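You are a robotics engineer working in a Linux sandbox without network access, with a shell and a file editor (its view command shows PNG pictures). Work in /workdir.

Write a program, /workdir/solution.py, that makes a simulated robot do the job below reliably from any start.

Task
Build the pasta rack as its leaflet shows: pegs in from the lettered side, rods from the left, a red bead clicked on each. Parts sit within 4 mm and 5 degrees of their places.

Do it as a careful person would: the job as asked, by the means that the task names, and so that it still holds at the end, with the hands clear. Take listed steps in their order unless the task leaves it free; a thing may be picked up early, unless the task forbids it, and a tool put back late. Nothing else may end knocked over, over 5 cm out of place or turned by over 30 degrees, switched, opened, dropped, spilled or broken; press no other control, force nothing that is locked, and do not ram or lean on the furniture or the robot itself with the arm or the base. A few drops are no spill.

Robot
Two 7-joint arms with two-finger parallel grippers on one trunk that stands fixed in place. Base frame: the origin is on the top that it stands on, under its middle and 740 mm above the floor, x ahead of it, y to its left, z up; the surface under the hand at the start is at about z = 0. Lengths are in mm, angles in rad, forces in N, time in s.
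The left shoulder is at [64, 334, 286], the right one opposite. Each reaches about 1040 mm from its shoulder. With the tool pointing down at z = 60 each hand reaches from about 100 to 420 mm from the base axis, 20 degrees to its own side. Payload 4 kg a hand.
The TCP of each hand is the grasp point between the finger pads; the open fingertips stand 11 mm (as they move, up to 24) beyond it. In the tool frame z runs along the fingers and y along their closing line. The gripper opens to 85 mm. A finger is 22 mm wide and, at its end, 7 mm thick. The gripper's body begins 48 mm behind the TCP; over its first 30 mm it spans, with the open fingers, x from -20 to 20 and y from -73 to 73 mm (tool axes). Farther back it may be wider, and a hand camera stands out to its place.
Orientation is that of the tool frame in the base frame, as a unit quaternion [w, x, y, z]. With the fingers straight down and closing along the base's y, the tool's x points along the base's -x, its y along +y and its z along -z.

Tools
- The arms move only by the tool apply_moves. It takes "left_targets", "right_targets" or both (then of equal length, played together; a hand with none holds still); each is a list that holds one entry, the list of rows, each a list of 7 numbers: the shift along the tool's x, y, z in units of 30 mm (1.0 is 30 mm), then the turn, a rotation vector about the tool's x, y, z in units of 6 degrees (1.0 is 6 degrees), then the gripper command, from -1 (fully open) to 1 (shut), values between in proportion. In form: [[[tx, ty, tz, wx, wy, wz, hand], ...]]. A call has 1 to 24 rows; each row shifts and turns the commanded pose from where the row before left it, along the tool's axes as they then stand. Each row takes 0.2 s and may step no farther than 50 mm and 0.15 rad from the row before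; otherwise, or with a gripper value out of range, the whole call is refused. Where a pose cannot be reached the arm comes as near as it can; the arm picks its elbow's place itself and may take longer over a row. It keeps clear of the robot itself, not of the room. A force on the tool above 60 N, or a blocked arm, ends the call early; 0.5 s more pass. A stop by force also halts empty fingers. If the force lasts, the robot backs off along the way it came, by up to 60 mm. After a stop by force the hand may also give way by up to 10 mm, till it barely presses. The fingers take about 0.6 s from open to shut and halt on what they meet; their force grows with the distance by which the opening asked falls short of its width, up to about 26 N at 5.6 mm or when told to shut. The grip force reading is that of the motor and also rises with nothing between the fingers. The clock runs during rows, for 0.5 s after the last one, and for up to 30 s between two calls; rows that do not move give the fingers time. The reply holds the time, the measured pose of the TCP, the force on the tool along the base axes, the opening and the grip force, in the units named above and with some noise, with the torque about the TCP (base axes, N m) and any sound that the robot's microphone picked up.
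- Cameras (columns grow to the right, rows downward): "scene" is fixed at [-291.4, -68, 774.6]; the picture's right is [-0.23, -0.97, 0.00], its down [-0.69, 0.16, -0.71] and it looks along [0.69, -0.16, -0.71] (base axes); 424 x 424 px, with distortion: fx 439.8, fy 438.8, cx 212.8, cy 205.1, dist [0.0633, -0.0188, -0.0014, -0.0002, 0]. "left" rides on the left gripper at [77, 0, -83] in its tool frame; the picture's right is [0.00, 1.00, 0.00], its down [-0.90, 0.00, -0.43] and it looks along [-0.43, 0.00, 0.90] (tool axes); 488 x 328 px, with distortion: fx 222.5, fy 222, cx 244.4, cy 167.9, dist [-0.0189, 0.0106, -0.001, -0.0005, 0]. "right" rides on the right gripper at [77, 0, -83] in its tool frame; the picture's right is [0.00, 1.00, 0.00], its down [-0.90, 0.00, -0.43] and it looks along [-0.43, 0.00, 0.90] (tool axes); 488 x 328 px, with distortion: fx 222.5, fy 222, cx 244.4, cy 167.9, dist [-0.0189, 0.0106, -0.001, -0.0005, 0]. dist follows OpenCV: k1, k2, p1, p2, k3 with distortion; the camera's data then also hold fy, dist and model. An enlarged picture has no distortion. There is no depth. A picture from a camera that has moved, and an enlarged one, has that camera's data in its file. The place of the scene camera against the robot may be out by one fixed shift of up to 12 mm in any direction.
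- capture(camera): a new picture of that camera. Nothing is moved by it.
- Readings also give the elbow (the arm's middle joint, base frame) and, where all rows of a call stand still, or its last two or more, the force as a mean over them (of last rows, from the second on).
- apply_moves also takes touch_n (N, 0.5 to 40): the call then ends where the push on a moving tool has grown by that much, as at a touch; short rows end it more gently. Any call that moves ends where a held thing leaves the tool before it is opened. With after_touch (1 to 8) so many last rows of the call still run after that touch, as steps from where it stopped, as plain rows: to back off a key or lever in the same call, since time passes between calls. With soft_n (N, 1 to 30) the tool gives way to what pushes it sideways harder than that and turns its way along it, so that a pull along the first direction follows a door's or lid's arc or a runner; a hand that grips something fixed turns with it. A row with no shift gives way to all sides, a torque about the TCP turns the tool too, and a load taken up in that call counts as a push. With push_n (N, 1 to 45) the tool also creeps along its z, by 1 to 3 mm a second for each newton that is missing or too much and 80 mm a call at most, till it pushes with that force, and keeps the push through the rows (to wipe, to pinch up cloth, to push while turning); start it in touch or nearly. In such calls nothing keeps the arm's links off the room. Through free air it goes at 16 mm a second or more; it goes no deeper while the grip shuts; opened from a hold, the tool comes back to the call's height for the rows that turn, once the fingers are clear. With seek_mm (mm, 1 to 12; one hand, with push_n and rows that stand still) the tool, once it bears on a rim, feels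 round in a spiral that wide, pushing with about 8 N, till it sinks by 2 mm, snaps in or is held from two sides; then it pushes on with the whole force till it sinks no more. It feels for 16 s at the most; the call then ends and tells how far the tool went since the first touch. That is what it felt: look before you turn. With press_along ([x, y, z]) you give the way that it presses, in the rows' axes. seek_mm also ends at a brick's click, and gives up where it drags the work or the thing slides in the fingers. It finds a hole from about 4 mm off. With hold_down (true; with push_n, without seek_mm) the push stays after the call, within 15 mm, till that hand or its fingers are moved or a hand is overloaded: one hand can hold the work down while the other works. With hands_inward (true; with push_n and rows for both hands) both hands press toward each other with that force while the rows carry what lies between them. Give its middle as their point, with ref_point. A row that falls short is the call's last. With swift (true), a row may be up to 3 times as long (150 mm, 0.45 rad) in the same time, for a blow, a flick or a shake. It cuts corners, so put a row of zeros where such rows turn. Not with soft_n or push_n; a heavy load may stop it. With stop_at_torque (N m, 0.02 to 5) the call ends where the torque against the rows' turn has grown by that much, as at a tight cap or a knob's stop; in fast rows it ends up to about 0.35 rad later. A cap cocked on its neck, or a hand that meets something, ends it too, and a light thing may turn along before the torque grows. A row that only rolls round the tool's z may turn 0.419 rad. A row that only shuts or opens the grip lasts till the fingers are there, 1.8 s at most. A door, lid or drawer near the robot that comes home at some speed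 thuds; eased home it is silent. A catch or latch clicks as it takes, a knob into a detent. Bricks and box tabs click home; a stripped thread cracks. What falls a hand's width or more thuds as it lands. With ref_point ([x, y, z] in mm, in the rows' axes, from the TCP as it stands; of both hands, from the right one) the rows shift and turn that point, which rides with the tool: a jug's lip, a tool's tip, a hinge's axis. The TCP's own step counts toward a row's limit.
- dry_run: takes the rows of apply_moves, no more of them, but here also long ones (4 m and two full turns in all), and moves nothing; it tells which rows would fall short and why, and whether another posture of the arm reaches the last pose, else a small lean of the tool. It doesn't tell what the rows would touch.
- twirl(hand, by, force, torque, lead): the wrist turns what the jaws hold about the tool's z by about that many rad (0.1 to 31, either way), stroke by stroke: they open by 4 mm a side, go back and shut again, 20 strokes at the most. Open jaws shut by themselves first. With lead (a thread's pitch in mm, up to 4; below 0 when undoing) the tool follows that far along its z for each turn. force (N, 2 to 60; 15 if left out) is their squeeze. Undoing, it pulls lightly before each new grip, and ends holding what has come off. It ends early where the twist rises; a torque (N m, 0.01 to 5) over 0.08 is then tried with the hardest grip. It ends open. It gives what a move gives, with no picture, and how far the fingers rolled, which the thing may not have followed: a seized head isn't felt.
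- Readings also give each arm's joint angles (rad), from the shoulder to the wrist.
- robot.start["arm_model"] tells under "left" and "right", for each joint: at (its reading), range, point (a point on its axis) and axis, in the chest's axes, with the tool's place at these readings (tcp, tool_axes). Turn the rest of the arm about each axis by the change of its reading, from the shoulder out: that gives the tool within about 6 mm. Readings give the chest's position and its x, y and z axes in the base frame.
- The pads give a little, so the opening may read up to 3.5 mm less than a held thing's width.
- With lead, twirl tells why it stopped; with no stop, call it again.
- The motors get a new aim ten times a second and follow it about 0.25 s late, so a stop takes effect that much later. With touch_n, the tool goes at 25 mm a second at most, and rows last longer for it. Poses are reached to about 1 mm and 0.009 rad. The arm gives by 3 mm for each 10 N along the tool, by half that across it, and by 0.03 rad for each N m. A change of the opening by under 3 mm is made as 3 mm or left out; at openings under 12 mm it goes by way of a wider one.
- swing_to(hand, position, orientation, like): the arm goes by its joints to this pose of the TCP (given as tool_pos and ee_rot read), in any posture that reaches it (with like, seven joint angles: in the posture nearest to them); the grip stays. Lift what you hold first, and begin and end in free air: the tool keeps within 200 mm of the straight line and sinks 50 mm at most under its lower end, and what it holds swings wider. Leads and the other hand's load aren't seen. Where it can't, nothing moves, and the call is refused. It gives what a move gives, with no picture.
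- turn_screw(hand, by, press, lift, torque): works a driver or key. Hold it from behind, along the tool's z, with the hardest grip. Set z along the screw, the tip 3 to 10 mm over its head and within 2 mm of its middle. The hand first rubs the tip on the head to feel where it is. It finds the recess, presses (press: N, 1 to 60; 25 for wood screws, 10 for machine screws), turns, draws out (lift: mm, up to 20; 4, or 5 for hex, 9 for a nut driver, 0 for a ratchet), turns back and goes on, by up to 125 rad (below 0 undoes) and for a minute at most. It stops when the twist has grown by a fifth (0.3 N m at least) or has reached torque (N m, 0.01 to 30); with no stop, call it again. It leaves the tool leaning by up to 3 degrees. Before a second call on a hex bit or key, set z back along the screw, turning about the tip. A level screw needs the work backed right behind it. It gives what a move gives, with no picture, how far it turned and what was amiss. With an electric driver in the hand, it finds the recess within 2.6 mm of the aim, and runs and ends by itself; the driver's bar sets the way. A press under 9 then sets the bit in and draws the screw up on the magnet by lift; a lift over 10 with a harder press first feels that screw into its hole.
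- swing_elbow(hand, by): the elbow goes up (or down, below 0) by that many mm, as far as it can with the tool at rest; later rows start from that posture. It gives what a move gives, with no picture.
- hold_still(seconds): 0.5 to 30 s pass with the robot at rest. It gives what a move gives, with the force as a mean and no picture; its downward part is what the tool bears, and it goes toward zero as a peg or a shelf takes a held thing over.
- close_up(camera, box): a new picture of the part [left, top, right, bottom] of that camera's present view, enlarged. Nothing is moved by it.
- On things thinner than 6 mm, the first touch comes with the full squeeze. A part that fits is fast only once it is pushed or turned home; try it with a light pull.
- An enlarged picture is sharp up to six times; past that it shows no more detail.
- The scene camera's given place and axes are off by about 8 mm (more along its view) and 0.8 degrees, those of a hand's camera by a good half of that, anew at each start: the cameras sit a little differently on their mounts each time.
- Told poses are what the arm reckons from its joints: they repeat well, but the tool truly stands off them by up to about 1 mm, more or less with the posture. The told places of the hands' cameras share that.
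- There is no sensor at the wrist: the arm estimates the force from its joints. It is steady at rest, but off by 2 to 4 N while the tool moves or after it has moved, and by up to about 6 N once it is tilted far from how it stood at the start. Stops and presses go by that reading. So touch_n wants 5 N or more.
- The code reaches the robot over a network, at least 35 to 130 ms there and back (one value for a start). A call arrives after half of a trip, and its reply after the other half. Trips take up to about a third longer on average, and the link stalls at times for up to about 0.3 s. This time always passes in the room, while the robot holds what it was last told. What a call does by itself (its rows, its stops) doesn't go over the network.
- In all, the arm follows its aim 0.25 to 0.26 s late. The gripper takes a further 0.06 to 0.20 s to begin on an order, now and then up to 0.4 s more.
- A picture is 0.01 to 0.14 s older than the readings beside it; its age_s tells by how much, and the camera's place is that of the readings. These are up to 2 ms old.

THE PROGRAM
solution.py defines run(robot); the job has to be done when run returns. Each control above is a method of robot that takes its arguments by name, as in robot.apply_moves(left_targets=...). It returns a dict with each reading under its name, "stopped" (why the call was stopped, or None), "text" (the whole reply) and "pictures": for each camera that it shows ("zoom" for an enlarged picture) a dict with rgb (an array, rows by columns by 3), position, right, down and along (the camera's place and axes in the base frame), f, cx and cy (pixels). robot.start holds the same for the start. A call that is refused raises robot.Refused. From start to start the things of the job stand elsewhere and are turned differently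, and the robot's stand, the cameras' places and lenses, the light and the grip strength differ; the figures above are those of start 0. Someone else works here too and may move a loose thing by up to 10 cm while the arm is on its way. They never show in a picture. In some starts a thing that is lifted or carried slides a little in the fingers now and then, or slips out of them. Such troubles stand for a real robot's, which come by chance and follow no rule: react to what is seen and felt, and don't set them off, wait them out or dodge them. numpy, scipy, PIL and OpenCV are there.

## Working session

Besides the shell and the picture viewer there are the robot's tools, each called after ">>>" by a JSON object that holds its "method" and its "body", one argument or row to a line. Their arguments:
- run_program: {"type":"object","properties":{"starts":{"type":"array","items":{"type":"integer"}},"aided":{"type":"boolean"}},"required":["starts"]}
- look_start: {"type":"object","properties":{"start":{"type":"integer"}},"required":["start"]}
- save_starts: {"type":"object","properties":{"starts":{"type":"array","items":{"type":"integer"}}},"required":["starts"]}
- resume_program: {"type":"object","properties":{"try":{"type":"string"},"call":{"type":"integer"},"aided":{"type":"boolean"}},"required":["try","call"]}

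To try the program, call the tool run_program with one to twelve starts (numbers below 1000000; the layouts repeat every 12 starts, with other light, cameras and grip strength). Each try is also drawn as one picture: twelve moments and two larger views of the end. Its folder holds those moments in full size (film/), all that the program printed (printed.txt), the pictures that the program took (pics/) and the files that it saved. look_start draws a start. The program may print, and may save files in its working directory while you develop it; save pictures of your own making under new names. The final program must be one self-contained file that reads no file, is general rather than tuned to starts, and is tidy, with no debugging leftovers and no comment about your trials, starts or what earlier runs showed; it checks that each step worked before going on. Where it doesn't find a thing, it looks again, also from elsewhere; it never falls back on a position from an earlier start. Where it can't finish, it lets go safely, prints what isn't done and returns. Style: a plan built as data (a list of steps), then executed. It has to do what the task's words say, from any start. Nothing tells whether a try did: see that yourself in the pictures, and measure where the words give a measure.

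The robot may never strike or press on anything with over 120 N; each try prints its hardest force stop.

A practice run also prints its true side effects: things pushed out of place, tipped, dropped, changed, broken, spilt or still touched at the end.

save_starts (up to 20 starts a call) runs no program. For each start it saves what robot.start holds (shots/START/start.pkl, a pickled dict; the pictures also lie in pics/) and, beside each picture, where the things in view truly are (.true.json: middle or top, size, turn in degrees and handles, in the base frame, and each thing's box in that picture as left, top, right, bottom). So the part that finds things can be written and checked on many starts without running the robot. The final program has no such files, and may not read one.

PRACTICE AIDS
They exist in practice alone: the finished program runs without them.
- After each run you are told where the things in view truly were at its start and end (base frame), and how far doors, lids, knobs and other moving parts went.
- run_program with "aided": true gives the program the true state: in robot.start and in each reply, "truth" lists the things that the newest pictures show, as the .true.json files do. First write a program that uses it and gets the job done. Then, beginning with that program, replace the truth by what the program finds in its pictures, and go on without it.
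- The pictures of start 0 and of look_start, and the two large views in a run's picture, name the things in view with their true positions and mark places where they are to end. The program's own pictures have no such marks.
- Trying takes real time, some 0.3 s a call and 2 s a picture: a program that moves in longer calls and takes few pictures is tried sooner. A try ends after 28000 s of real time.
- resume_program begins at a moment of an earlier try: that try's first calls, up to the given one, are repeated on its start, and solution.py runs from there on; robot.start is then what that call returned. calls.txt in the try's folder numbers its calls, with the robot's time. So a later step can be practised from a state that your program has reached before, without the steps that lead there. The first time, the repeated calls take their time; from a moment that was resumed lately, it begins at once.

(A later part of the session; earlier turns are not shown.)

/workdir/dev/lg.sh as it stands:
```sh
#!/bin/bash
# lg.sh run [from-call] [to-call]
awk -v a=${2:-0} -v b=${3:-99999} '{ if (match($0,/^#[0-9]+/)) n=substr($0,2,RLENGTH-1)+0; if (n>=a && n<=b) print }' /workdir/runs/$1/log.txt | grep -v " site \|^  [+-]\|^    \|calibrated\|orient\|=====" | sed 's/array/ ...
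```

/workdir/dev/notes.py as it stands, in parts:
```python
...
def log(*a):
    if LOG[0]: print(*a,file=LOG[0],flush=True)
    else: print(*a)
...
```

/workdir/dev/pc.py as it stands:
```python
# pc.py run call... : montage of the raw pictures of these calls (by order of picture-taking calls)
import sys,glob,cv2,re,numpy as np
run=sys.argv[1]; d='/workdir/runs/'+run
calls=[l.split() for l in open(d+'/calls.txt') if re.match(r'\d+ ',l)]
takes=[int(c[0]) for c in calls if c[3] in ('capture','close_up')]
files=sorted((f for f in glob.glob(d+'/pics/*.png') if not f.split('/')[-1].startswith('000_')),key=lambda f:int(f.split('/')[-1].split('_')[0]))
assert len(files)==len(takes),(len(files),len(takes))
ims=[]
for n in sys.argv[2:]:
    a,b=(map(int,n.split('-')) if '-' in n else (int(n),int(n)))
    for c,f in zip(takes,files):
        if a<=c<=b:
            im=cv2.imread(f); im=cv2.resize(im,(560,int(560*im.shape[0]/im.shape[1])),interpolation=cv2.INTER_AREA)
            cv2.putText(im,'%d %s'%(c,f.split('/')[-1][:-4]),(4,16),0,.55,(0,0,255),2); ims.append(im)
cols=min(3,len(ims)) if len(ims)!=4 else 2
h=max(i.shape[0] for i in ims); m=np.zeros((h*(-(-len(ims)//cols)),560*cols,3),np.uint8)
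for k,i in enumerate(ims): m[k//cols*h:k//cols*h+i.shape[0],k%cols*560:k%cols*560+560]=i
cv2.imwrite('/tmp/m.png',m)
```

View /tmp/m.png

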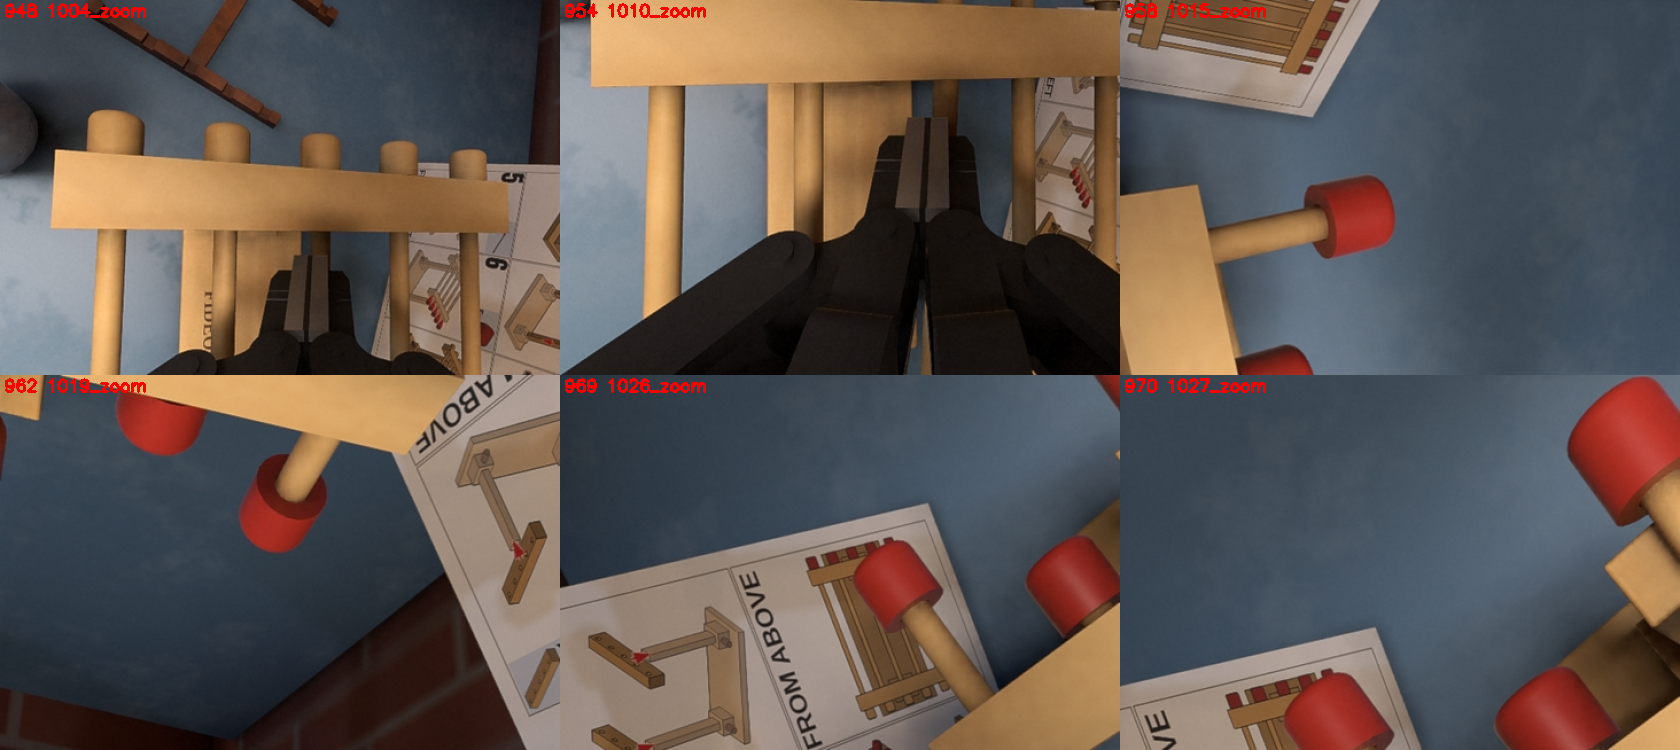

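```bash
cd /workdir; python dev/pc.py 050_start103 514 525 530 534 537 547; W=170 dev/lg.sh 050_start103 549 640 | grep -v "measure\|creep" | head -24
```

```text
#564 seated rod 1 (True, ([-12.04, -0.82, 3.92, -0.7 , 4.6 , 0.02]), ([-13.28, -0.95, 4.13, -0.64, 4.8 , 0.02]))
#567 seated right cross bar (True, ([-0.05, 0.24, -0.3 , 0.25, -0.17, -0.05]), ([ 0.13, 1.11, -0.32, 0.03, -0.09, 0.07]))
#568 seated right peg (True, ([ 0.36, -7.45, 1.43, -0.21, 0.08, -0. ]), ([ 0.36, -7.45, 1.43, -0.21, 0.08, -0. ]))
#571 seated left peg (True, ([ 0.01, -0.12, 1.07, 0.12, -0.09, 0. ]), ([ 0.01, -0.12, 1.07, 0.12, -0.09, 0. ]))
#571 STEP rod 1 feed 1080.0
#571 off place [50.6 27.5]
#571 drag to [330. 300. 0. -0. -0. -90.]
#578 ground (0, '')
#581 grip t=1112.6 pos [343.6 381.3 108. ] F [-2. 0.4 -0.8] open 30.1 44.7 | None | ['stops so far: 2, the hardest at 77 N']
#582 dragged t=1117.6 pos [329.3 421. 107.8] F [-1.6 -4.5 -2.3] open 30.1 44.5 | None | ['stops so far: 2, the hardest at 77 N']
#589 seated rod 1 (True, ([-14.02, -10.31, 9.63, 0.09, 1.8 , 0.01]), ([-14.96, -10.1 , 9.78, 0.29, 1.89, 0.01]))
#597 seated rod 1 (True, ([-12.37, -5.62, 6.65, -1.5 , 1.7 , -0.22]), ([-13.31, -5.4 , 6.81, -1.3 , 1.78, -0.22]))
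#601 seated right cross bar (True, ([ 0.55, -0.16, -0.47, 0.27, -0.16, -0.72]), ([ 0.73, 0.71, -0.49, 0.05, -0.09, -0.6 ]))
#602 seated right peg (True, ([ 6.69, -8.87, 0.82, -0.25, 0.17, -0. ]), ([ 6.69, -8.87, 0.82, -0.25, 0.17, -0. ]))
#605 seated right peg (True, ([-7.43, -4.08, 2.84, 0.04, -0.12, -0. ]), ([-7.43, -4.08, 2.84, 0.04, -0.12, -0. ]))
#610 seated left peg (True, ([ 0.05, 0.14, 0.53, -0.41, 0.01, 0. ]), ([ 0.05, 0.14, 0.53, -0.41, 0.01, 0. ]))
#610 off place [4.4 1.9]
#619 grip t=1178.2 pos [239. 388.5 279.7] F [-1. -1.5 -1.6] open 9.6 45.1 | None | ['stops so far: 2, the hardest at 77 N']
#621 TROUBLE the right cross bar is not where it was
#629 seated rod 1 (False, ([-7.34, -0. , 7.31, -0. , 2.7 , -0. ]), ([-8.17, 0.07, 7.48, 0.14, 2.74, 0. ]))
#635 seated rod 1 (False, ([-7.33, 0. , 7.48, -0. , 2.7 , -0. ]), ([-8.16, 0.07, 7.65, 0.14, 2.74, 0. ]))
#639 seated rod 1 (True, ([-16.15, -3.48, 9.34, 0.19, 3.45, -0.03]), ([-16.97, -3.42, 9.5 , 0.33, 3.48, -0.02]))
```

View /tmp/m.png

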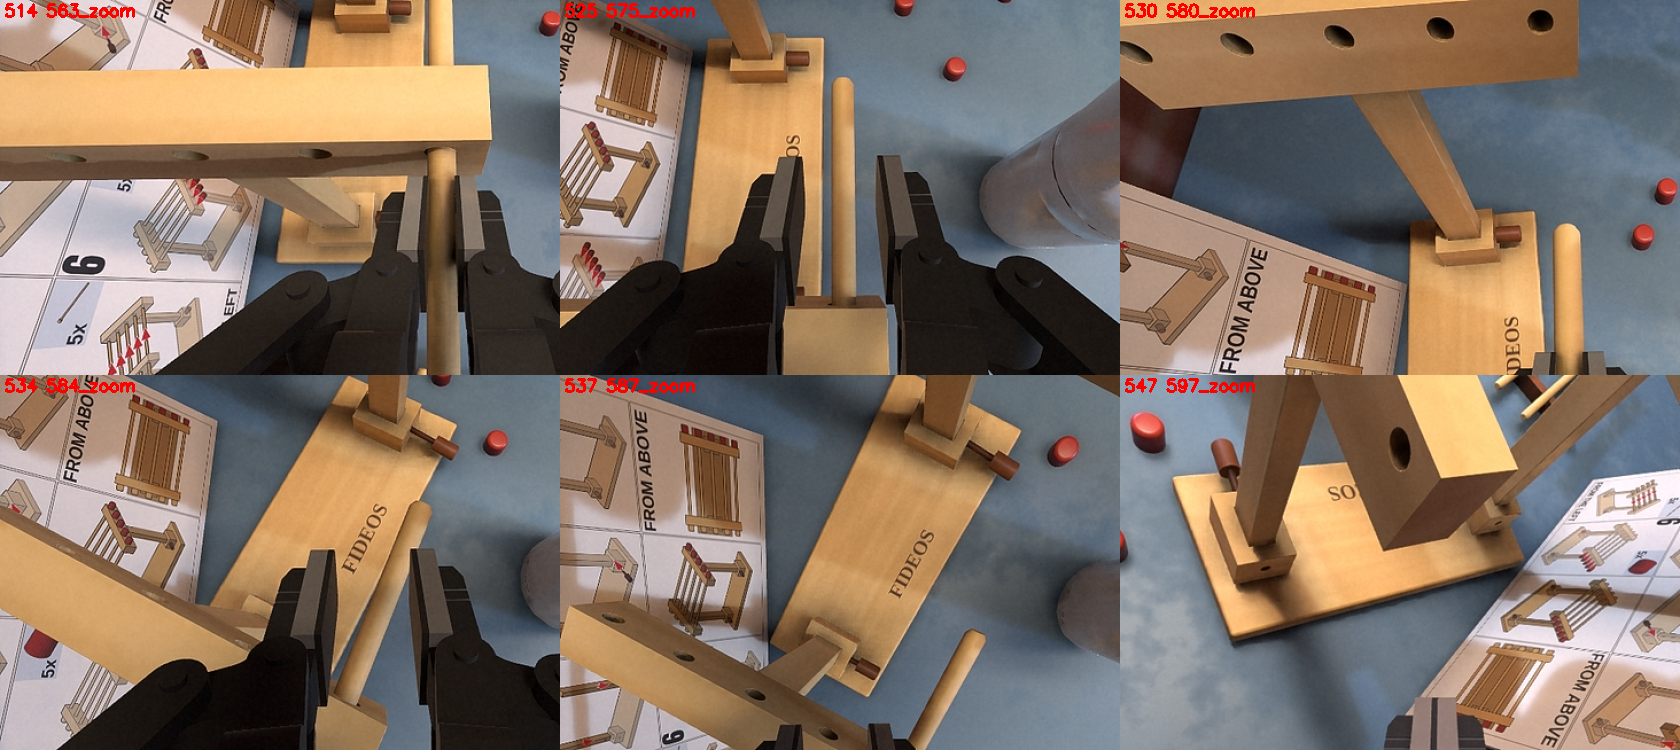

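```bash
cd /workdir; W=150 dev/lg.sh 050_start103 610 700 | grep -v "creep\|seated\|measure peg\|measure bar sup 0.[0-4]" | cut -c1-130 | sed 's/ | None.*//' | head -44; python dev/pc.py 050_start103 616 621
```

```text
#610 off place [4.4 1.9]
#616 measure rod sup 0.98 0.94 n 57 [ 0. 0.17 -14.97 -1.97 -0. -0. ] WIDE
#619 grip t=1178.2 pos [239. 388.5 279.7] F [-1. -1.5 -1.6] open 9.6 45.1
#621 TROUBLE the right cross bar is not where it was
#625 measure foot sup 0.68 0.51 n 229 [-12.2 2.38 -0. 0. 0. -3.33] WIDE
#629 measure rod sup 0.45 0.42 n 204 [-0.36 2.17 0.3 -0.47 -0.12 -0. ] 
#635 measure rod sup 0.39 0.20 n 202 [ 0.31 -0.39 1.82 0.44 1.59 -0. ] 
#639 measure rod sup 0.58 0.32 n 203 [-6.86 -4.01 1.25 0.19 0.75 -0.02] 
#662 measure bar sup 0.95 0.87 n 195 [ 0.88 0.26 -0.07 0.01 0.06 -0.11] 
#666 STEP rod 1 feed 1254.5
#666 off place [27.4 3.5]
#671 measure rod sup 0.95 0.93 n 53 [ 0. 1.95 -20.32 2.22 0. -0. ] WIDE
#674 grip t=1273.8 pos [233.7 374.4 280.5] F [-3.3 -1. -4.2] open 9.6 44.8
#676 measure bar sup 0.99 0.98 n 291 [ 2.14 -0.71 -0.52 0.06 -0.06 0.74] 
#676 held rod sup 0.95 0.92 n 33 [ 0.09 0.05 0.03 -0.02 0.01 0.02] 
#678 pushed t=1281.6 pos [219.8 238.3 279.2] F [-2.2 0.2 -3. ] open 9.6 44.3
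#679 measure bar sup 1.00 0.99 n 260 [ 1.84 -0.65 -0.75 0.11 -0.03 0.74] 
#679 inside [12. 12.08 26.1 ]
#680 pushed t=1283.2 pos [219.5 225.2 278.9] F [-2.8 0.4 -3.3] open 9.6 45.2
#681 measure bar sup 0.98 0.94 n 258 [ 2.09 -0.28 -0.49 0.08 -0.05 0.75] 
#681 inside [25.08 25.07 12.86]
#682 pushed t=1284.9 pos [217.8 212.3 279. ] F [-2.3 -1.4 -3.5] open 9.6 44.7
#683 measure bar sup 0.99 0.81 n 246 [ 1.75 -0.63 -0.48 0.12 -0.03 0.91] 
#683 inside [37.93 38.18 -0.18]
#689 measure rod sup 0.92 0.89 n 163 [-0.53 3.97 -2.86 0.69 0.52 -0.06] 
#689 STEP rod 2 thread 1293.1
#689 fetch rod 2 ('left', 47, ([ 14., 5., 115.]), ([355., 678., 18.]))
#695 measure rod sup 1.00 1.00 n 120 [-1.15 -0.13 0. 0. 0. -0.05] 
#696 ground (0, '')
#699 grip t=1309.1 pos [353.9 688.9 33.7] F [-3.4 -1.6 -2.4] open 9.6 44.6
```

```bash
cd /workdir; grep -n "STEP rod\|TROUBLE" runs/050_start99/log.txt | sed -n '1,12p' | cut -c1-110; a=$(grep "STEP rod 2 thread" runs/050_start99/log.txt | head -1 | cut -d' ' -f1 | tr -d '#'); W=140 dev/lg.sh 050_start99 $a $((a+62)) | grep -v "ground\|aside" | head -44
```

```text
156:#321 TROUBLE the foot is not where it was
218:#434 TROUBLE the right arm was stopped on its way: stopped (right hand): the held thing left the tool; the
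236:#473 TROUBLE a part slipped out of the fingers
255:#505 TROUBLE the right arm was stopped on its way: stopped (right hand): the held thing left the tool; the
280:#555 STEP rod 1 thread 948.0
310:#593 STEP rod 1 feed 999.4
331:#619 STEP rod 2 thread 1030.7
424:#746 TROUBLE rod 2 does not go into the left cross bar
493:#888 TROUBLE not in its seat: rod 1, left cross bar
520:#1001 STEP rod 1 thread 1670.6
585:#1130 TROUBLE not in its seat: rod 1
616:#1232 STEP rod 1 feed 2097.7
#619 measure rod sup 0.85 0.81 n 162 [ 0. 1.82 -1.27 0.35 -0.11 -0. ] 
#619 seated rod 1 (True, ([ 0. , 1.82, -1.27, 0.35, -0.11, 0. ]), ([ 0.24, 3.42, -1.51, -0.31, -0.21, 0. ]))
#619 creep rod sup 0.85 0.82 n 162 [-0.05 1.91 -1.27 0.42 -0.11 0. ] 
#619 creep (np.False_, (-1.3))
#619 STEP rod 2 thread 1030.7
#619 fetch rod 2 ('left', 55, ([ 14., -0., 114.]), ([414., 488., 18.]))
#624 measure rod sup 0.95 0.87 n 131 [-0.52 0.37 0. 0. 0. -0.05] 
#628 grip t=1046.3 pos [412.4 499.9 33.2] F [-0.5 2.3 2.1] open 9.5 33.7 
#630 lifted t=1048.9 pos [412.8 500.2 103.1] F [-1.5 1.9 0.5] open 9.5 33.4 
#631 held rod sup 0.89 0.88 n 76 [-0.03 0.37 0.05 -0.12 0.01 0.04] 
#633 measure foot sup 0.82 0.64 n 376 [-3.17 0.02 0. 0. 0. 0.01] 
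#635 measure bar sup 1.00 0.98 n 322 [-1.22 -0.55 0.44 0.21 -0.39 1.63] 
#636 held rod sup 0.89 0.79 n 156 [ 4.63 0.22 2.78 -0.21 0.09 0.12] WIDE
#641 pushed t=1061.0 pos [289.5 431. 275.1] F [-2. 5. 0.8] open 9.5 33.7 
#642 measure bar sup 0.99 0.97 n 302 [ 5.22 -0.85 0.89 0.36 1. 1.05] 
#642 inside [ 12. 5.43 116.57]
#644 measure bar sup 0.99 0.97 n 322 [-1.03 -0.67 0.35 0.25 -0.39 0.85] 
#645 measure foot sup 0.85 0.71 n 332 [0.31 0.27 0. 0. 0. 0.01] 
#647 measure bar sup 1.00 0.98 n 322 [-0.71 -1.04 0.63 0.27 -0.39 0.88] 
#647 held rod sup 0.92 0.85 n 76 [ 0.08 0.09 0.01 0.02 0.04 -0.02] 
#657 own rod sup 0.92 0.82 n 109 [-2.21 0.05 -4.38 0.11 0.76 -0.08] 
#657 tip shift [-4.8 0.37 2.74]
#662 pushed t=1086.0 pos [289.8 424.5 274.4] F [-2. 1.7 -1. ] open 9.5 33.3 
#663 measure bar sup 1.00 1.00 n 313 [-0.83 -0.9 0.63 0.25 -0.39 0.86] 
#663 inside [ 12. 13.26 108.74]
#664 pushed t=1087.6 pos [289.9 412.4 274.3] F [ 0.4 4.8 -0.1] open 9.5 33.5 
#665 measure bar sup 0.98 0.96 n 305 [-0.73 -0.7 0.49 0.27 -0.38 0.86] 
#665 inside [26.26 25.35 96.65]
#666 pushed t=1090.6 pos [290. 373.7 274.9] F [ 0.3 10.9 2.8] open 9.5 33.7 
#667 measure bar sup 0.97 0.91 n 295 [14.8 -0.95 0.7 0.49 0.5 1.91] WIDE
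#667 inside [67.35 47.72 74.28]
#669 measure bar sup 0.99 0.96 n 323 [ 6.61 -2.21 0.68 0.26 -0.4 0.18] 
#670 measure foot sup 0.81 0.63 n 346 [ 0.1 -7.56 0. 0. 0. 0.52] WIDE
#672 measure bar sup 1.00 0.99 n 322 [-0.57 -1.29 0.68 0.31 -0.39 -0.26] 
#672 held rod sup 0.87 0.77 n 74 [ 0.47 0.04 -0.02 -0.15 0.16 0.11] 
#677 pushed t=1102.5 pos [287.2 418.2 272.8] F [-1.1 0.8 1.5] open 9.5 33.6 
#678 measure bar sup 0.99 0.97 n 316 [-1.12 -1.07 0.33 0.27 -0.36 0.87] 
#678 inside [ 12. 11.99 110.01]
#679 pushed t=1104.0 pos [287.5 405.7 273.4] F [-0.6 3. -0.1] open 9.5 34.4 
#680 measure bar sup 0.99 0.97 n 301 [ 2.54 -0.86 0.69 0.29 0.26 0.92] 
#680 inside [ 24.99 20.88 101.12]
#681 pushed t=1107.0 pos [287.7 366.5 273.8] F [-0.9 9.6 1.9] open 9.5 33.6 
```

```bash
cd /workdir; W=120 dev/lg.sh 050_start99 682 775 | grep  "foot\|inside\|held\|TROUBLE\|put\|measure bar" | sed 's/measure //; s/ sup//' | cut -c1-78 | paste - - | head -32; python dev/pc.py 050_start99 667 713 743 746 755 832
```

```text
#682 bar 0.39 0.20 n 314 [ 3.59 2.21 0.13 -0.67 0.09 0.99] 	#684 bar 0.99 0.91 n 238 [20. -2.05 0.5 0.33 -0.88 1.01] WIDE
#685 foot 0.67 0.35 n 346 [ 1.34 -13.58 0. 0. 0. 1.34] WIDE	#687 bar 0.99 0.97 n 299 [19.62 -1.45 0.64 0.24 -0.96 1.04] WIDE
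#688 held rod 0.84 0.80 n 154 [ 6.34 0.02 -0.6 -0.21 0.06 0.15] WIDE	#692 bar 0.99 0.97 n 297 [24.5 -1.37 0.48 0.17 -0.1 1.17] WIDE
#692 inside [ 12. 7.77 114.23]	#694 bar 1.00 0.98 n 294 [24.2 -1.67 0.45 0.19 -0.13 1.18] WIDE
#694 inside [ 20.77 20.6 101.4 ]	#696 bar 0.43 0.20 n 315 [26.06 6.47 -0.52 -0.48 0.07 1.79] WIDE
#698 bar 0.99 0.95 n 240 [44.27 -3.32 0.72 0.34 -0.4 2.31] WIDE	#699 foot 0.59 0.34 n 314 [ 1.11 -4.41 0. 0. 0. 2.42] WIDE
#701 bar 0.98 0.86 n 306 [43.99 -3.17 0.5 0.28 -0.35 2.25] WIDE	#702 held rod 0.89 0.91 n 144 [-12.62 0.05 0.25 0.07 -0.14 -0.05] WIDE
#706 bar 0.95 0.81 n 332 [54.7 -9.14 1.16 -0.17 1.77 5.7 ] WIDE	#706 inside [ 12. -2.92 124.92]
#708 bar 0.96 0.79 n 343 [ 46.88 -11.59 0.72 0.29 -0.36 4.55] WIDE	#709 foot 0.62 0.37 n 253 [ -4.1 -16.57 0. 0. 0. 4.46] WIDE
#711 bar 0.96 0.89 n 330 [ 46.61 -11.67 0.81 0.27 -0.33 4.5 ] WIDE	#712 held rod 0.89 0.89 n 144 [-0.1 0.18 0.03 -0.22 -2.75 0.12] WIDE
#720 bar 0.97 0.88 n 326 [ 50.46 -11.19 0.73 0.17 0.3 4.53] WIDE	#720 inside [ 12. 8.9 113.1]
#722 bar 0.96 0.83 n 323 [ 50.38 -10.45 0.72 0.07 0.32 4.58] WIDE	#722 inside [ 21.9 21.35 100.65]
#724 bar 0.96 0.83 n 322 [58.75 -8.52 0.74 -0.09 0.2 5.55] WIDE	#724 inside [63.35 24.84 97.16]
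#726 bar 0.95 0.86 n 271 [ 54.8 -10.48 0.93 0.31 -0.4 5. ] WIDE	#727 foot 0.40 0.19 n 287 [-6.12 17.57 0. 0. 0. 4.62] WIDE
#729 bar 0.97 0.89 n 334 [ 54.77 -10.29 0.83 0.3 -0.34 5.01] WIDE	#729 held rod 0.87 0.79 n 74 [ 0.57 0.12 -0.03 -0.07 0.21 0.05] 
#732 bar 0.96 0.85 n 342 [ 63.71 -12.73 0.78 0.05 1.28 6.94] WIDE	#732 inside [ 12. -0.32 122.32]
#734 bar 0.96 0.84 n 280 [ 56.04 -14.44 0.52 0.3 -0.33 6.52] WIDE	#735 foot 0.54 0.35 n 215 [ -6.13 -14.37 0. 0. 0. 5.58] WIDE
#737 bar 0.97 0.89 n 340 [ 56.17 -14.56 0.47 0.33 -0.32 6.47] WIDE	#738 held rod 0.86 0.78 n 148 [ 0.8 0.1 -0.05 -0.32 0.27 0.23] 
#744 bar 0.96 0.87 n 330 [ 64.46 -14.19 0.71 0.15 1.65 6.98] WIDE	#744 inside [ 12. 0.72 121.28]
#746 bar 0.97 0.87 n 337 [ 56.61 -15.46 0.79 0.3 -0.31 6.12] WIDE	#746 TROUBLE rod 2 does not go into the left cross bar
#752 put 2.4 t=1200.0 pos [498.6 635.5 24.2] F [-1.8 -0.2 6.6] open 9.5 34.3 	#756 foot 0.36 0.20 n 278 [ -5.5 -12.19 0. 0. 0. 4.19] WIDE
#759 foot 0.53 0.24 n 402 [-9.34 4.7 0. 0. 0. 5.84] WIDE	#763 foot 0.46 0.10 n 286 [-9.66 -0.85 0. 0. 0. 5.85] WIDE
#770 foot 0.52 0.20 n 405 [-9.61 5.17 0. 0. 0. 5.75] WIDE	
```

View /tmp/m.png

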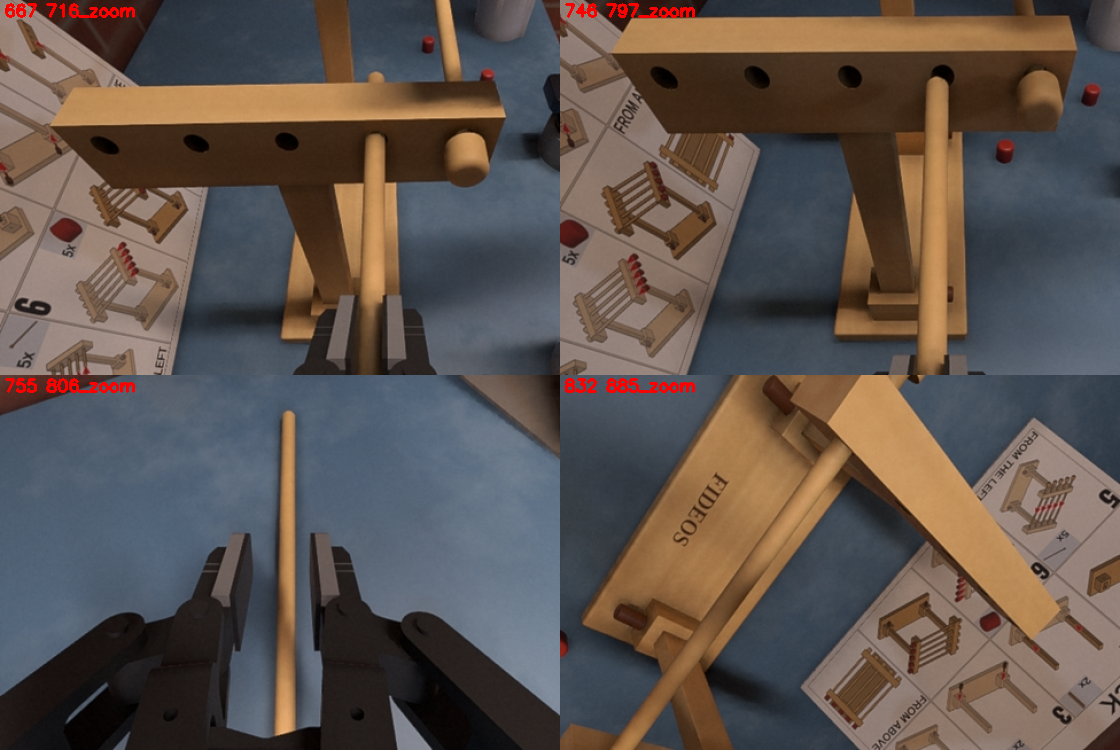

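```bash
cd /workdir; sed -n '/^class Space/,$p' src/d_arms.py; grep -n "^TRUNK\|^BEHIND\|^BERTH\|BERTH," src/d_arms.py | cut -c1-260
```

```text
class Space:
    """The room that one arm has among boxes, walls and other balls.

    Its tool bears the hand's balls and the load's; the load may touch the boxes called mates.
    """

    def __init__(self, arm, hand, load, boxes, mates, walls, others):
        self.arm, self.tool_balls, self.walls, self.others = arm, np.vstack([hand, load]), walls, others
        self.bare = LIMB_BALLS + len(hand)
        self.boxes = [(box, np.inf) for box in boxes] + [(box, self.bare) for box in mates]
        self.top = max((box[2][1][2] for box, _ in self.boxes), default=0)

    def surroundings(self, centres, radii, first=0):
        """For each set of balls, its least distance from the table, the walls and the boxes."""
        padded = radii + np.where(radii > 40, 10, 0)
        gaps = centres[..., 2] - radii + np.where(np.arange(len(radii)) + first < self.bare, 0.5, 6)
        for normal, offset in self.walls:
            gaps = np.minimum(gaps, offset - centres @ normal - padded)
        rows, columns = np.nonzero(centres[..., 2] - padded < self.top + 30)
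        near, size, least = centres[rows, columns], padded[columns], gaps[rows, columns]
        if len(near):
            reach = size[:, None] + 30
            lowest, highest = near - reach, near + reach
            bottom, top = lowest.min(0), highest.max(0)
            for box, limit in self.boxes:
                low, high = box[2]
                if (top > low).all() and (bottom < high).all():
                    close = np.nonzero(((highest > low) & (lowest < high)).all(1) & (columns + first < limit))[0]
                    least[close] = np.minimum(least[close], box_gaps(box, near[close], size[close]))
            gaps[rows, columns] = least
        return gaps.min(1)

    def tool_clearance(self, poses):
        """The clearance of the hand and its load alone, at each of the tool's poses."""
        poses = np.array(poses)
        centres = self.tool_balls[:, :3] @ poses[:, :3, :3].transpose(0, 2, 1) + poses[:, None, :3, 3]
        return self.surroundings(centres, self.tool_balls[:, 3], LIMB_BALLS)

    def gaps(self, q):
        """For each posture, its distance from the things and from its own arm, and that from the rest of the robot."""
        centres, radii = self.arm.balls(q, self.tool_balls)
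        own = np.linalg.norm(centres[:, LIMB_BALLS:, None] - centres[:, None, :8], axis=-1) - radii[:8]
        near = np.min([self.surroundings(centres, radii), (own.min(2) - radii[LIMB_BALLS:]).min(1),
                       ball_gaps(centres[:, 8:], radii[8:], self.arm.column).min(1) - 8], 0)
        others = ball_gaps(centres, radii, self.others) - 14
        others[:, :2] *= SHOULDER_EASE
        return np.column_stack([near, others.min(1)])

    def clearance(self, q):
        return np.minimum(self.gaps(q).min(1), 30)

    def hop(self, start, goal, longest):
        """The next posture on the way to goal: a swing may not dip far, and must be short near the rest of the robot."""
        for count in itertools.count(int(np.abs(goal - start).max() / longest) + 1):
            q = np.linspace(start, start + (goal - start) / count, 9)
            tool, limbs = self.arm.tool(q)[:, 2, 3], self.arm.balls(q, NO_BALLS)[0][:, 6:, 2].min(1)
            ends = min(tool[0], tool[-1])
            roomy = np.abs(q[-1] - start).max() < 0.12 or self.gaps(q)[:, 1].min() > BERTH - 10
            if roomy and tool.min() > ends - 25 and limbs.min() > min(ends + 5, limbs[0] - 30):
                break
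        return goal if count == 1 else q[-1]

    def follow(self, poses, q):
        """Postures along straight moves through the poses, from those given: (posture, step, joint), and a cost for each."""
        path = [poses[0]]
        for a, b in zip(poses, poses[1:]):
            far, angle = apart(a, b)
            count = int(max(far / 25, angle / 8)) + 1
            path += [glide(a, b, (k + 1) / count) for k in range(count)]
        trail, least = q[:, None][:, :0], np.full(len(q), np.inf)
        for T in path:
            if not len(q):
                break
            new, good = self.arm.solve(T, q)
            least = np.minimum(least, self.clearance(new))
            good &= (least > 0) & (np.abs(new - q).max(1) < 0.5)
            trail, q, least = np.concatenate([trail, new[:, None]], 1)[good], new[good], least[good]
        if not len(q):
            return trail, least
        strain = np.maximum(0.35 - self.arm.room(trail).min(1), 0) * 4
        strain += np.maximum(0.3 - np.abs(trail[..., 5]).min(1), 0) * 4 + np.maximum(0.6 - trail[..., 3].min(1), 0) * 4
        return trail, strain + np.maximum(12 - least, 0) * 0.15 + np.abs(trail[:, -1] - trail[:, 0]).max(1) * 0.5

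    def route(self, start, goal, random, margins=(22, BERTH), fence=None, known=None):
        """Postures from start to goal with clear straight swings between them, or None.

        fence, if given, tells how far places of the tool lie within the bounds that it has to keep to.
        """
        def gaps(q):
            return np.column_stack([self.gaps(q), fence(self.arm.tool(q)[:, :3, 3]) if fence else np.full(len(q), np.inf)])

        ends, margins = np.array([start, goal]), (*margins, 0)
        spare = np.minimum(gaps(ends) - 1.5, margins)

        def clear(a, b):
            q = np.linspace(a, b, int(np.abs(b - a).max() / 0.035) + 2)
            away = np.abs(q[:, None] - ends).max(2, keepdims=True)
            needed = np.minimum((spare + 60 * np.maximum(away - 0.05, 0)).min(1), margins)
            return all((gaps(q[k::4]) >= needed[k::4]).all() for k in (2, 0, 1, 3) if len(q) > k)

        for way in ([start, goal], known):
            if way and all(clear(a, b) for a, b in zip(way, way[1:])):
                return way
        trees = [[[start]], [[goal]]]
        low, high = self.arm.low + LIMIT_MARGIN, self.arm.high - LIMIT_MARGIN
        for attempt in range(1400):
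            mine, theirs = trees[attempt % 2], trees[1 - attempt % 2]
            aim = np.clip(start + (goal - start) * random.random() + random.normal(0, 0.25 + attempt % 700 / 400, 7), low, high)
            trail = min(mine, key=lambda t: np.linalg.norm(t[-1] - aim))
            new = trail[-1] + (aim - trail[-1]) * min(1, 0.6 / np.linalg.norm(aim - trail[-1]))
            if clear(trail[-1], new):
                mine.append(trail + [new])
                link = min(theirs, key=lambda t: np.linalg.norm(t[-1] - new))
                if clear(new, link[-1]):
                    way = (trail + [new] + link[::-1])[::1 if attempt % 2 == 0 else -1]
                    return shorten(way, clear, random)
        return None


def glide(A, B, share):
    """The pose part of the way along a straight, evenly turning move."""
    return pose(A[:3, 3] + (B[:3, 3] - A[:3, 3]) * share, between(A, B, share)[:3, :3])


def shorten(way, clear, random):
    for _ in range(12):
        k = 0
        while k < len(way) - 2:
            if clear(way[k], way[k + 2]):
                del way[k + 1]
            else:
                k += 1
        if len(way) > 2:
            k = random.integers(1, len(way) - 1)
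            new = way[k] + (way[k - 1] + way[k + 1] - 2 * way[k]) * 0.2
            if clear(way[k - 1], new) and clear(new, way[k + 1]):
                way[k] = new
    return way


def placed_boxes(shape, T, margin=0.0):
    """A shape's boxes as the clearance test wants them."""
    boxes = []
    for centre, half in shape.boxes:
        frame, extent = T @ pose(centre), np.abs(T[:3, :3]) @ (half + margin)
        boxes.append((inv(frame), half + margin, (frame[:3, 3] - extent, frame[:3, 3] + extent)))
    return boxes


def boxes_of(things):
    return [box for thing in things for box in placed_boxes(thing.shape, thing.T)]


def filling_balls(load):
    """Balls that fill a load: a thing and its pose in the tool's frame."""
    balls = [np.zeros((0, 4))]
    for centre, half in load[0].shape.boxes if load else ():
        radius = min(half.min(), 15)
        spacing = max(radius, 8) * (1 if np.median(half) < 40 else 2.5)
        axes = [np.linspace(radius - h, h - radius, int(np.ceil((h - radius) / spacing)) + 1) for h in half]
        points = carry(load[1], centre + np.array(list(itertools.product(*axes))))
        balls.append(np.column_stack([points, np.full(len(points), radius)]))
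    return np.vstack(balls)
7:TRUNK = np.array([(0, 0, 25, 55), (-73, 0, 104, 40), (-35, 0, 98, 34), (0, 0, 65, 45), (35, 0, 98, 33), (62, 0, 98, 33)]
9:BEHIND_TRUNK = np.array([(-130 - 0.22 * z, 0, z, 150) for z in range(480, 1300, 160)], float)
10:BERTH, SHOULDER_EASE = 55.0, 5.0
```

```bash
cd /workdir; cat > /tmp/st.py <<'EOF'
import glob,re,numpy as np
for f in sorted(glob.glob('/workdir/runs/04[56]_*/log.txt')+glob.glob('/workdir/runs/050_*/log.txt')):
    L=open(f).read().split('\n'); P=[]; step=''; jam=0; first=[]; n=0
    for i,l in enumerate(L):
        if ' STEP ' in l: step=l; k=0
        m=re.search(r'seated rod \d \(True, array\(\[(.*?)\]',l)
        if m and 'thread' in step: P.append(float(m.group(1).split(',')[4]))
        m=re.search(r'inside \[(.*)\]',l)
        if m and 'rod' in step:
            a=[float(x) for x in m.group(1).split()]; k+=1
            if a[1]<a[0]-6.5 and a[0]>20: jam+=1
            if k==1 and 'feed' in step: first.append(a[0]-a[1])
        if 'TROUBLE' in l and 'cross bar is not where' in l and 'rod' in step: n+=1
    print(f.split('/')[3][:3]+f.split('/')[3][9:], '%.1f'%np.median(P) if P else '-', 'jam%d'%jam if jam else '', 'lost%d'%n if n else '', 'miss%d'%sum(x>6.5 for x in first) if any(x>6.5 for x in first) else '', end=' | ')
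EOF
python /tmp/st.py; echo; W=130 dev/lg.sh 050_start102 0 2000 | grep -B3 "TROUBLE the peg is not" | grep "fetch\|measure peg\|cand\|+ peg" | head -12
```

```text
04572 -    | 04573 2.8    | 04574 3.2 jam1   | 04575 3.3    | 04576 3.5    | 04577 2.1    | 04578 2.9    | 04579 -    | 04580 3.0    | 04581 3.3    | 04582 3.4    | 04583 -0.3  lost1  | 04684 3.2    | 04685 2.9    | 04686 3.5    | 04687 3.8    | 04688 3.4    | 04689 2.6    | 04690 3.5    | 04691 2.5 jam1   | 04692 2.8    | 04693 3.1    | 04694 2.8    | 04695 3.2    | 050100 2.5 jam2   | 050101 2.6    | 050102 3.2    | 050103 2.7 jam1 lost2  | 050104 3.1    | 050105 3.2  lost1  | 050106 2.9    | 050107 3.4    | 05096 3.7    | 05097 3.4    | 05098 3.4    | 05099 -0.1 jam3  miss1 | 
#305 fetch left peg ('right', 27, ([ 20., -0., -21.]), ([ 403., -583., 8.]))
#309 measure peg sup 0.00 0.00 n 147 [0. 0. 0. 0. 0. 0.] 
#342 fetch left peg ('right', 27, ([ 20., -0., -21.]), ([ 452., -315., 8.]))
#346 measure peg sup 0.00 0.00 n 148 [ 0. 0. -0. 0. 0. 0.] 
#377 fetch left peg ('right', 27, ([ 20., 0., -21.]), ([ 588., -557., 8.]))
#383 measure peg sup 0.05 0.01 n 146 [ 0.03 -0.53 0. 0. 0. 0.19] 
#415 fetch left peg ('right', 27, ([ 20., 0., -21.]), ([ 583., -316., 8.]))
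#420 measure peg sup 0.03 0.01 n 142 [-2.18 -0.46 0. 0. 0. -0.1 ] 
#484 fetch left peg ('right', 27, ([ 20., 0., -21.]), ([ 578., -465., 8.]))
#489 measure peg sup 0.05 0.01 n 145 [ 0.64 0.94 0. 0. 0. -0.25] 
```

```bash
cd /workdir; grep -n "peg mid\|TROUBLE\|gone \| move " runs/050_start102/log.txt | cut -d: -f2- | cut -c1-125 | head -34; python dev/pc.py 050_start102 309 346 383
```

```text
  + peg mid [ 601.  -341.6    8. ] yaw 68.6 mark 1.68 score 0.60 sup 0.98 0.98
  + peg mid [ 618.9 -278.9    8. ] yaw 69.7 mark 1.57 score 0.61 sup 0.88 0.84
#89 move ('bar', 'right', 0, array([ 376., -145.,   22.]), array([ 420., -540.,   22.]))
#104 TROUBLE something unknown lies in the hand's way
#117 move ('foot', 'left', 0, array([207.,  55.,  27.]), array([360.,   0.,  27.]))
#157 move ('post', 'right', 0, array([ 445., -302.,    9.]), array([ 420., -360.,    9.]))
#162 TROUBLE something unknown lies in the hand's way
#177 move ('post', 'right', 0, array([ 492., -290.,    9.]), array([ 645., -495.,    9.]))
#244 move ('bar', 'right', 0, array([ 584., -330.,   21.]), array([ 420., -360.,   21.]))
#262 TROUBLE the bar has shifted in the fingers
#268 TROUBLE something unknown lies in the hand's way
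#281 gone peg (array([ 600.97, -341.64,    8.  ]), Fit(support=np.float64(0.0), weakest=np.float64(0.031231153228179348), cou
#281 gone peg (array([ 618.9 , -278.94,    8.  ]), Fit(support=np.float64(0.0), weakest=np.float64(0.038532237491029506), cou
  + peg mid [ 486.  -555.6    8. ] yaw -163.0 mark 1.73 score 0.69 sup 0.97 0.90
  + peg mid [ 403.2 -583.1    8. ] yaw -162.7 mark 1.69 score 0.65 sup 0.96 0.91
#286 move ('bar', 'right', 0, array([ 465., -542.,   22.]), array([ 510., -315.,   22.]))
#309 TROUBLE the peg is not where it was
#315 gone peg (array([ 486.  , -555.61,    8.  ]), Fit(support=np.float64(0.0), weakest=np.float64(0.03000011378574812), coun
  + peg mid [ 549.2 -278.2    8. ] yaw -166.7 mark 1.80 score 0.71 sup 0.99 0.99
  + peg mid [ 452.4 -314.7    8. ] yaw -158.4 mark 1.78 score 0.70 sup 0.99 0.98
#323 move ('bar', 'right', 0, array([ 510., -317.,   22.]), array([ 555., -540.,   22.]))
#346 TROUBLE the peg is not where it was
#353 gone peg (array([ 549.17, -278.17,    8.  ]), Fit(support=np.float64(0.0), weakest=np.float64(0.03122764617503128), coun
  + peg mid [ 505.8 -582.5    8. ] yaw 16.2 mark 1.75 score 0.72 sup 0.97 0.91
  + peg mid [ 588.  -557.1    8. ] yaw 13.4 mark 1.73 score 0.68 sup 0.96 0.94
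#359 move ('bar', 'right', 0, array([ 554., -542.,   22.]), array([ 510., -360.,   22.]))
#383 TROUBLE the peg is not where it was
#387 gone peg (array([ 505.84, -582.46,    8.  ]), Fit(support=np.float64(0.19756792419588826), weakest=np.float64(0.09915395
  + peg mid [ 582.6 -315.8    8. ] yaw 16.9 mark 1.84 score 0.75 sup 0.99 0.99
  + peg mid [ 523.1 -332.1    8. ] yaw 22.7 mark 1.69 score 0.63 sup 0.96 0.96
#396 move ('bar', 'right', 0, array([ 510., -361.,   22.]), array([ 555., -540.,   22.]))
#420 TROUBLE the peg is not where it was
#427 gone peg (array([ 523.07, -332.08,    8.  ]), Fit(support=np.float64(0.03066240263634651), weakest=np.float64(0.04646551
  + peg mid [ 564.2 -561.6    8. ] yaw -163.0 mark 1.84 score 0.80 sup 0.97 0.92
```

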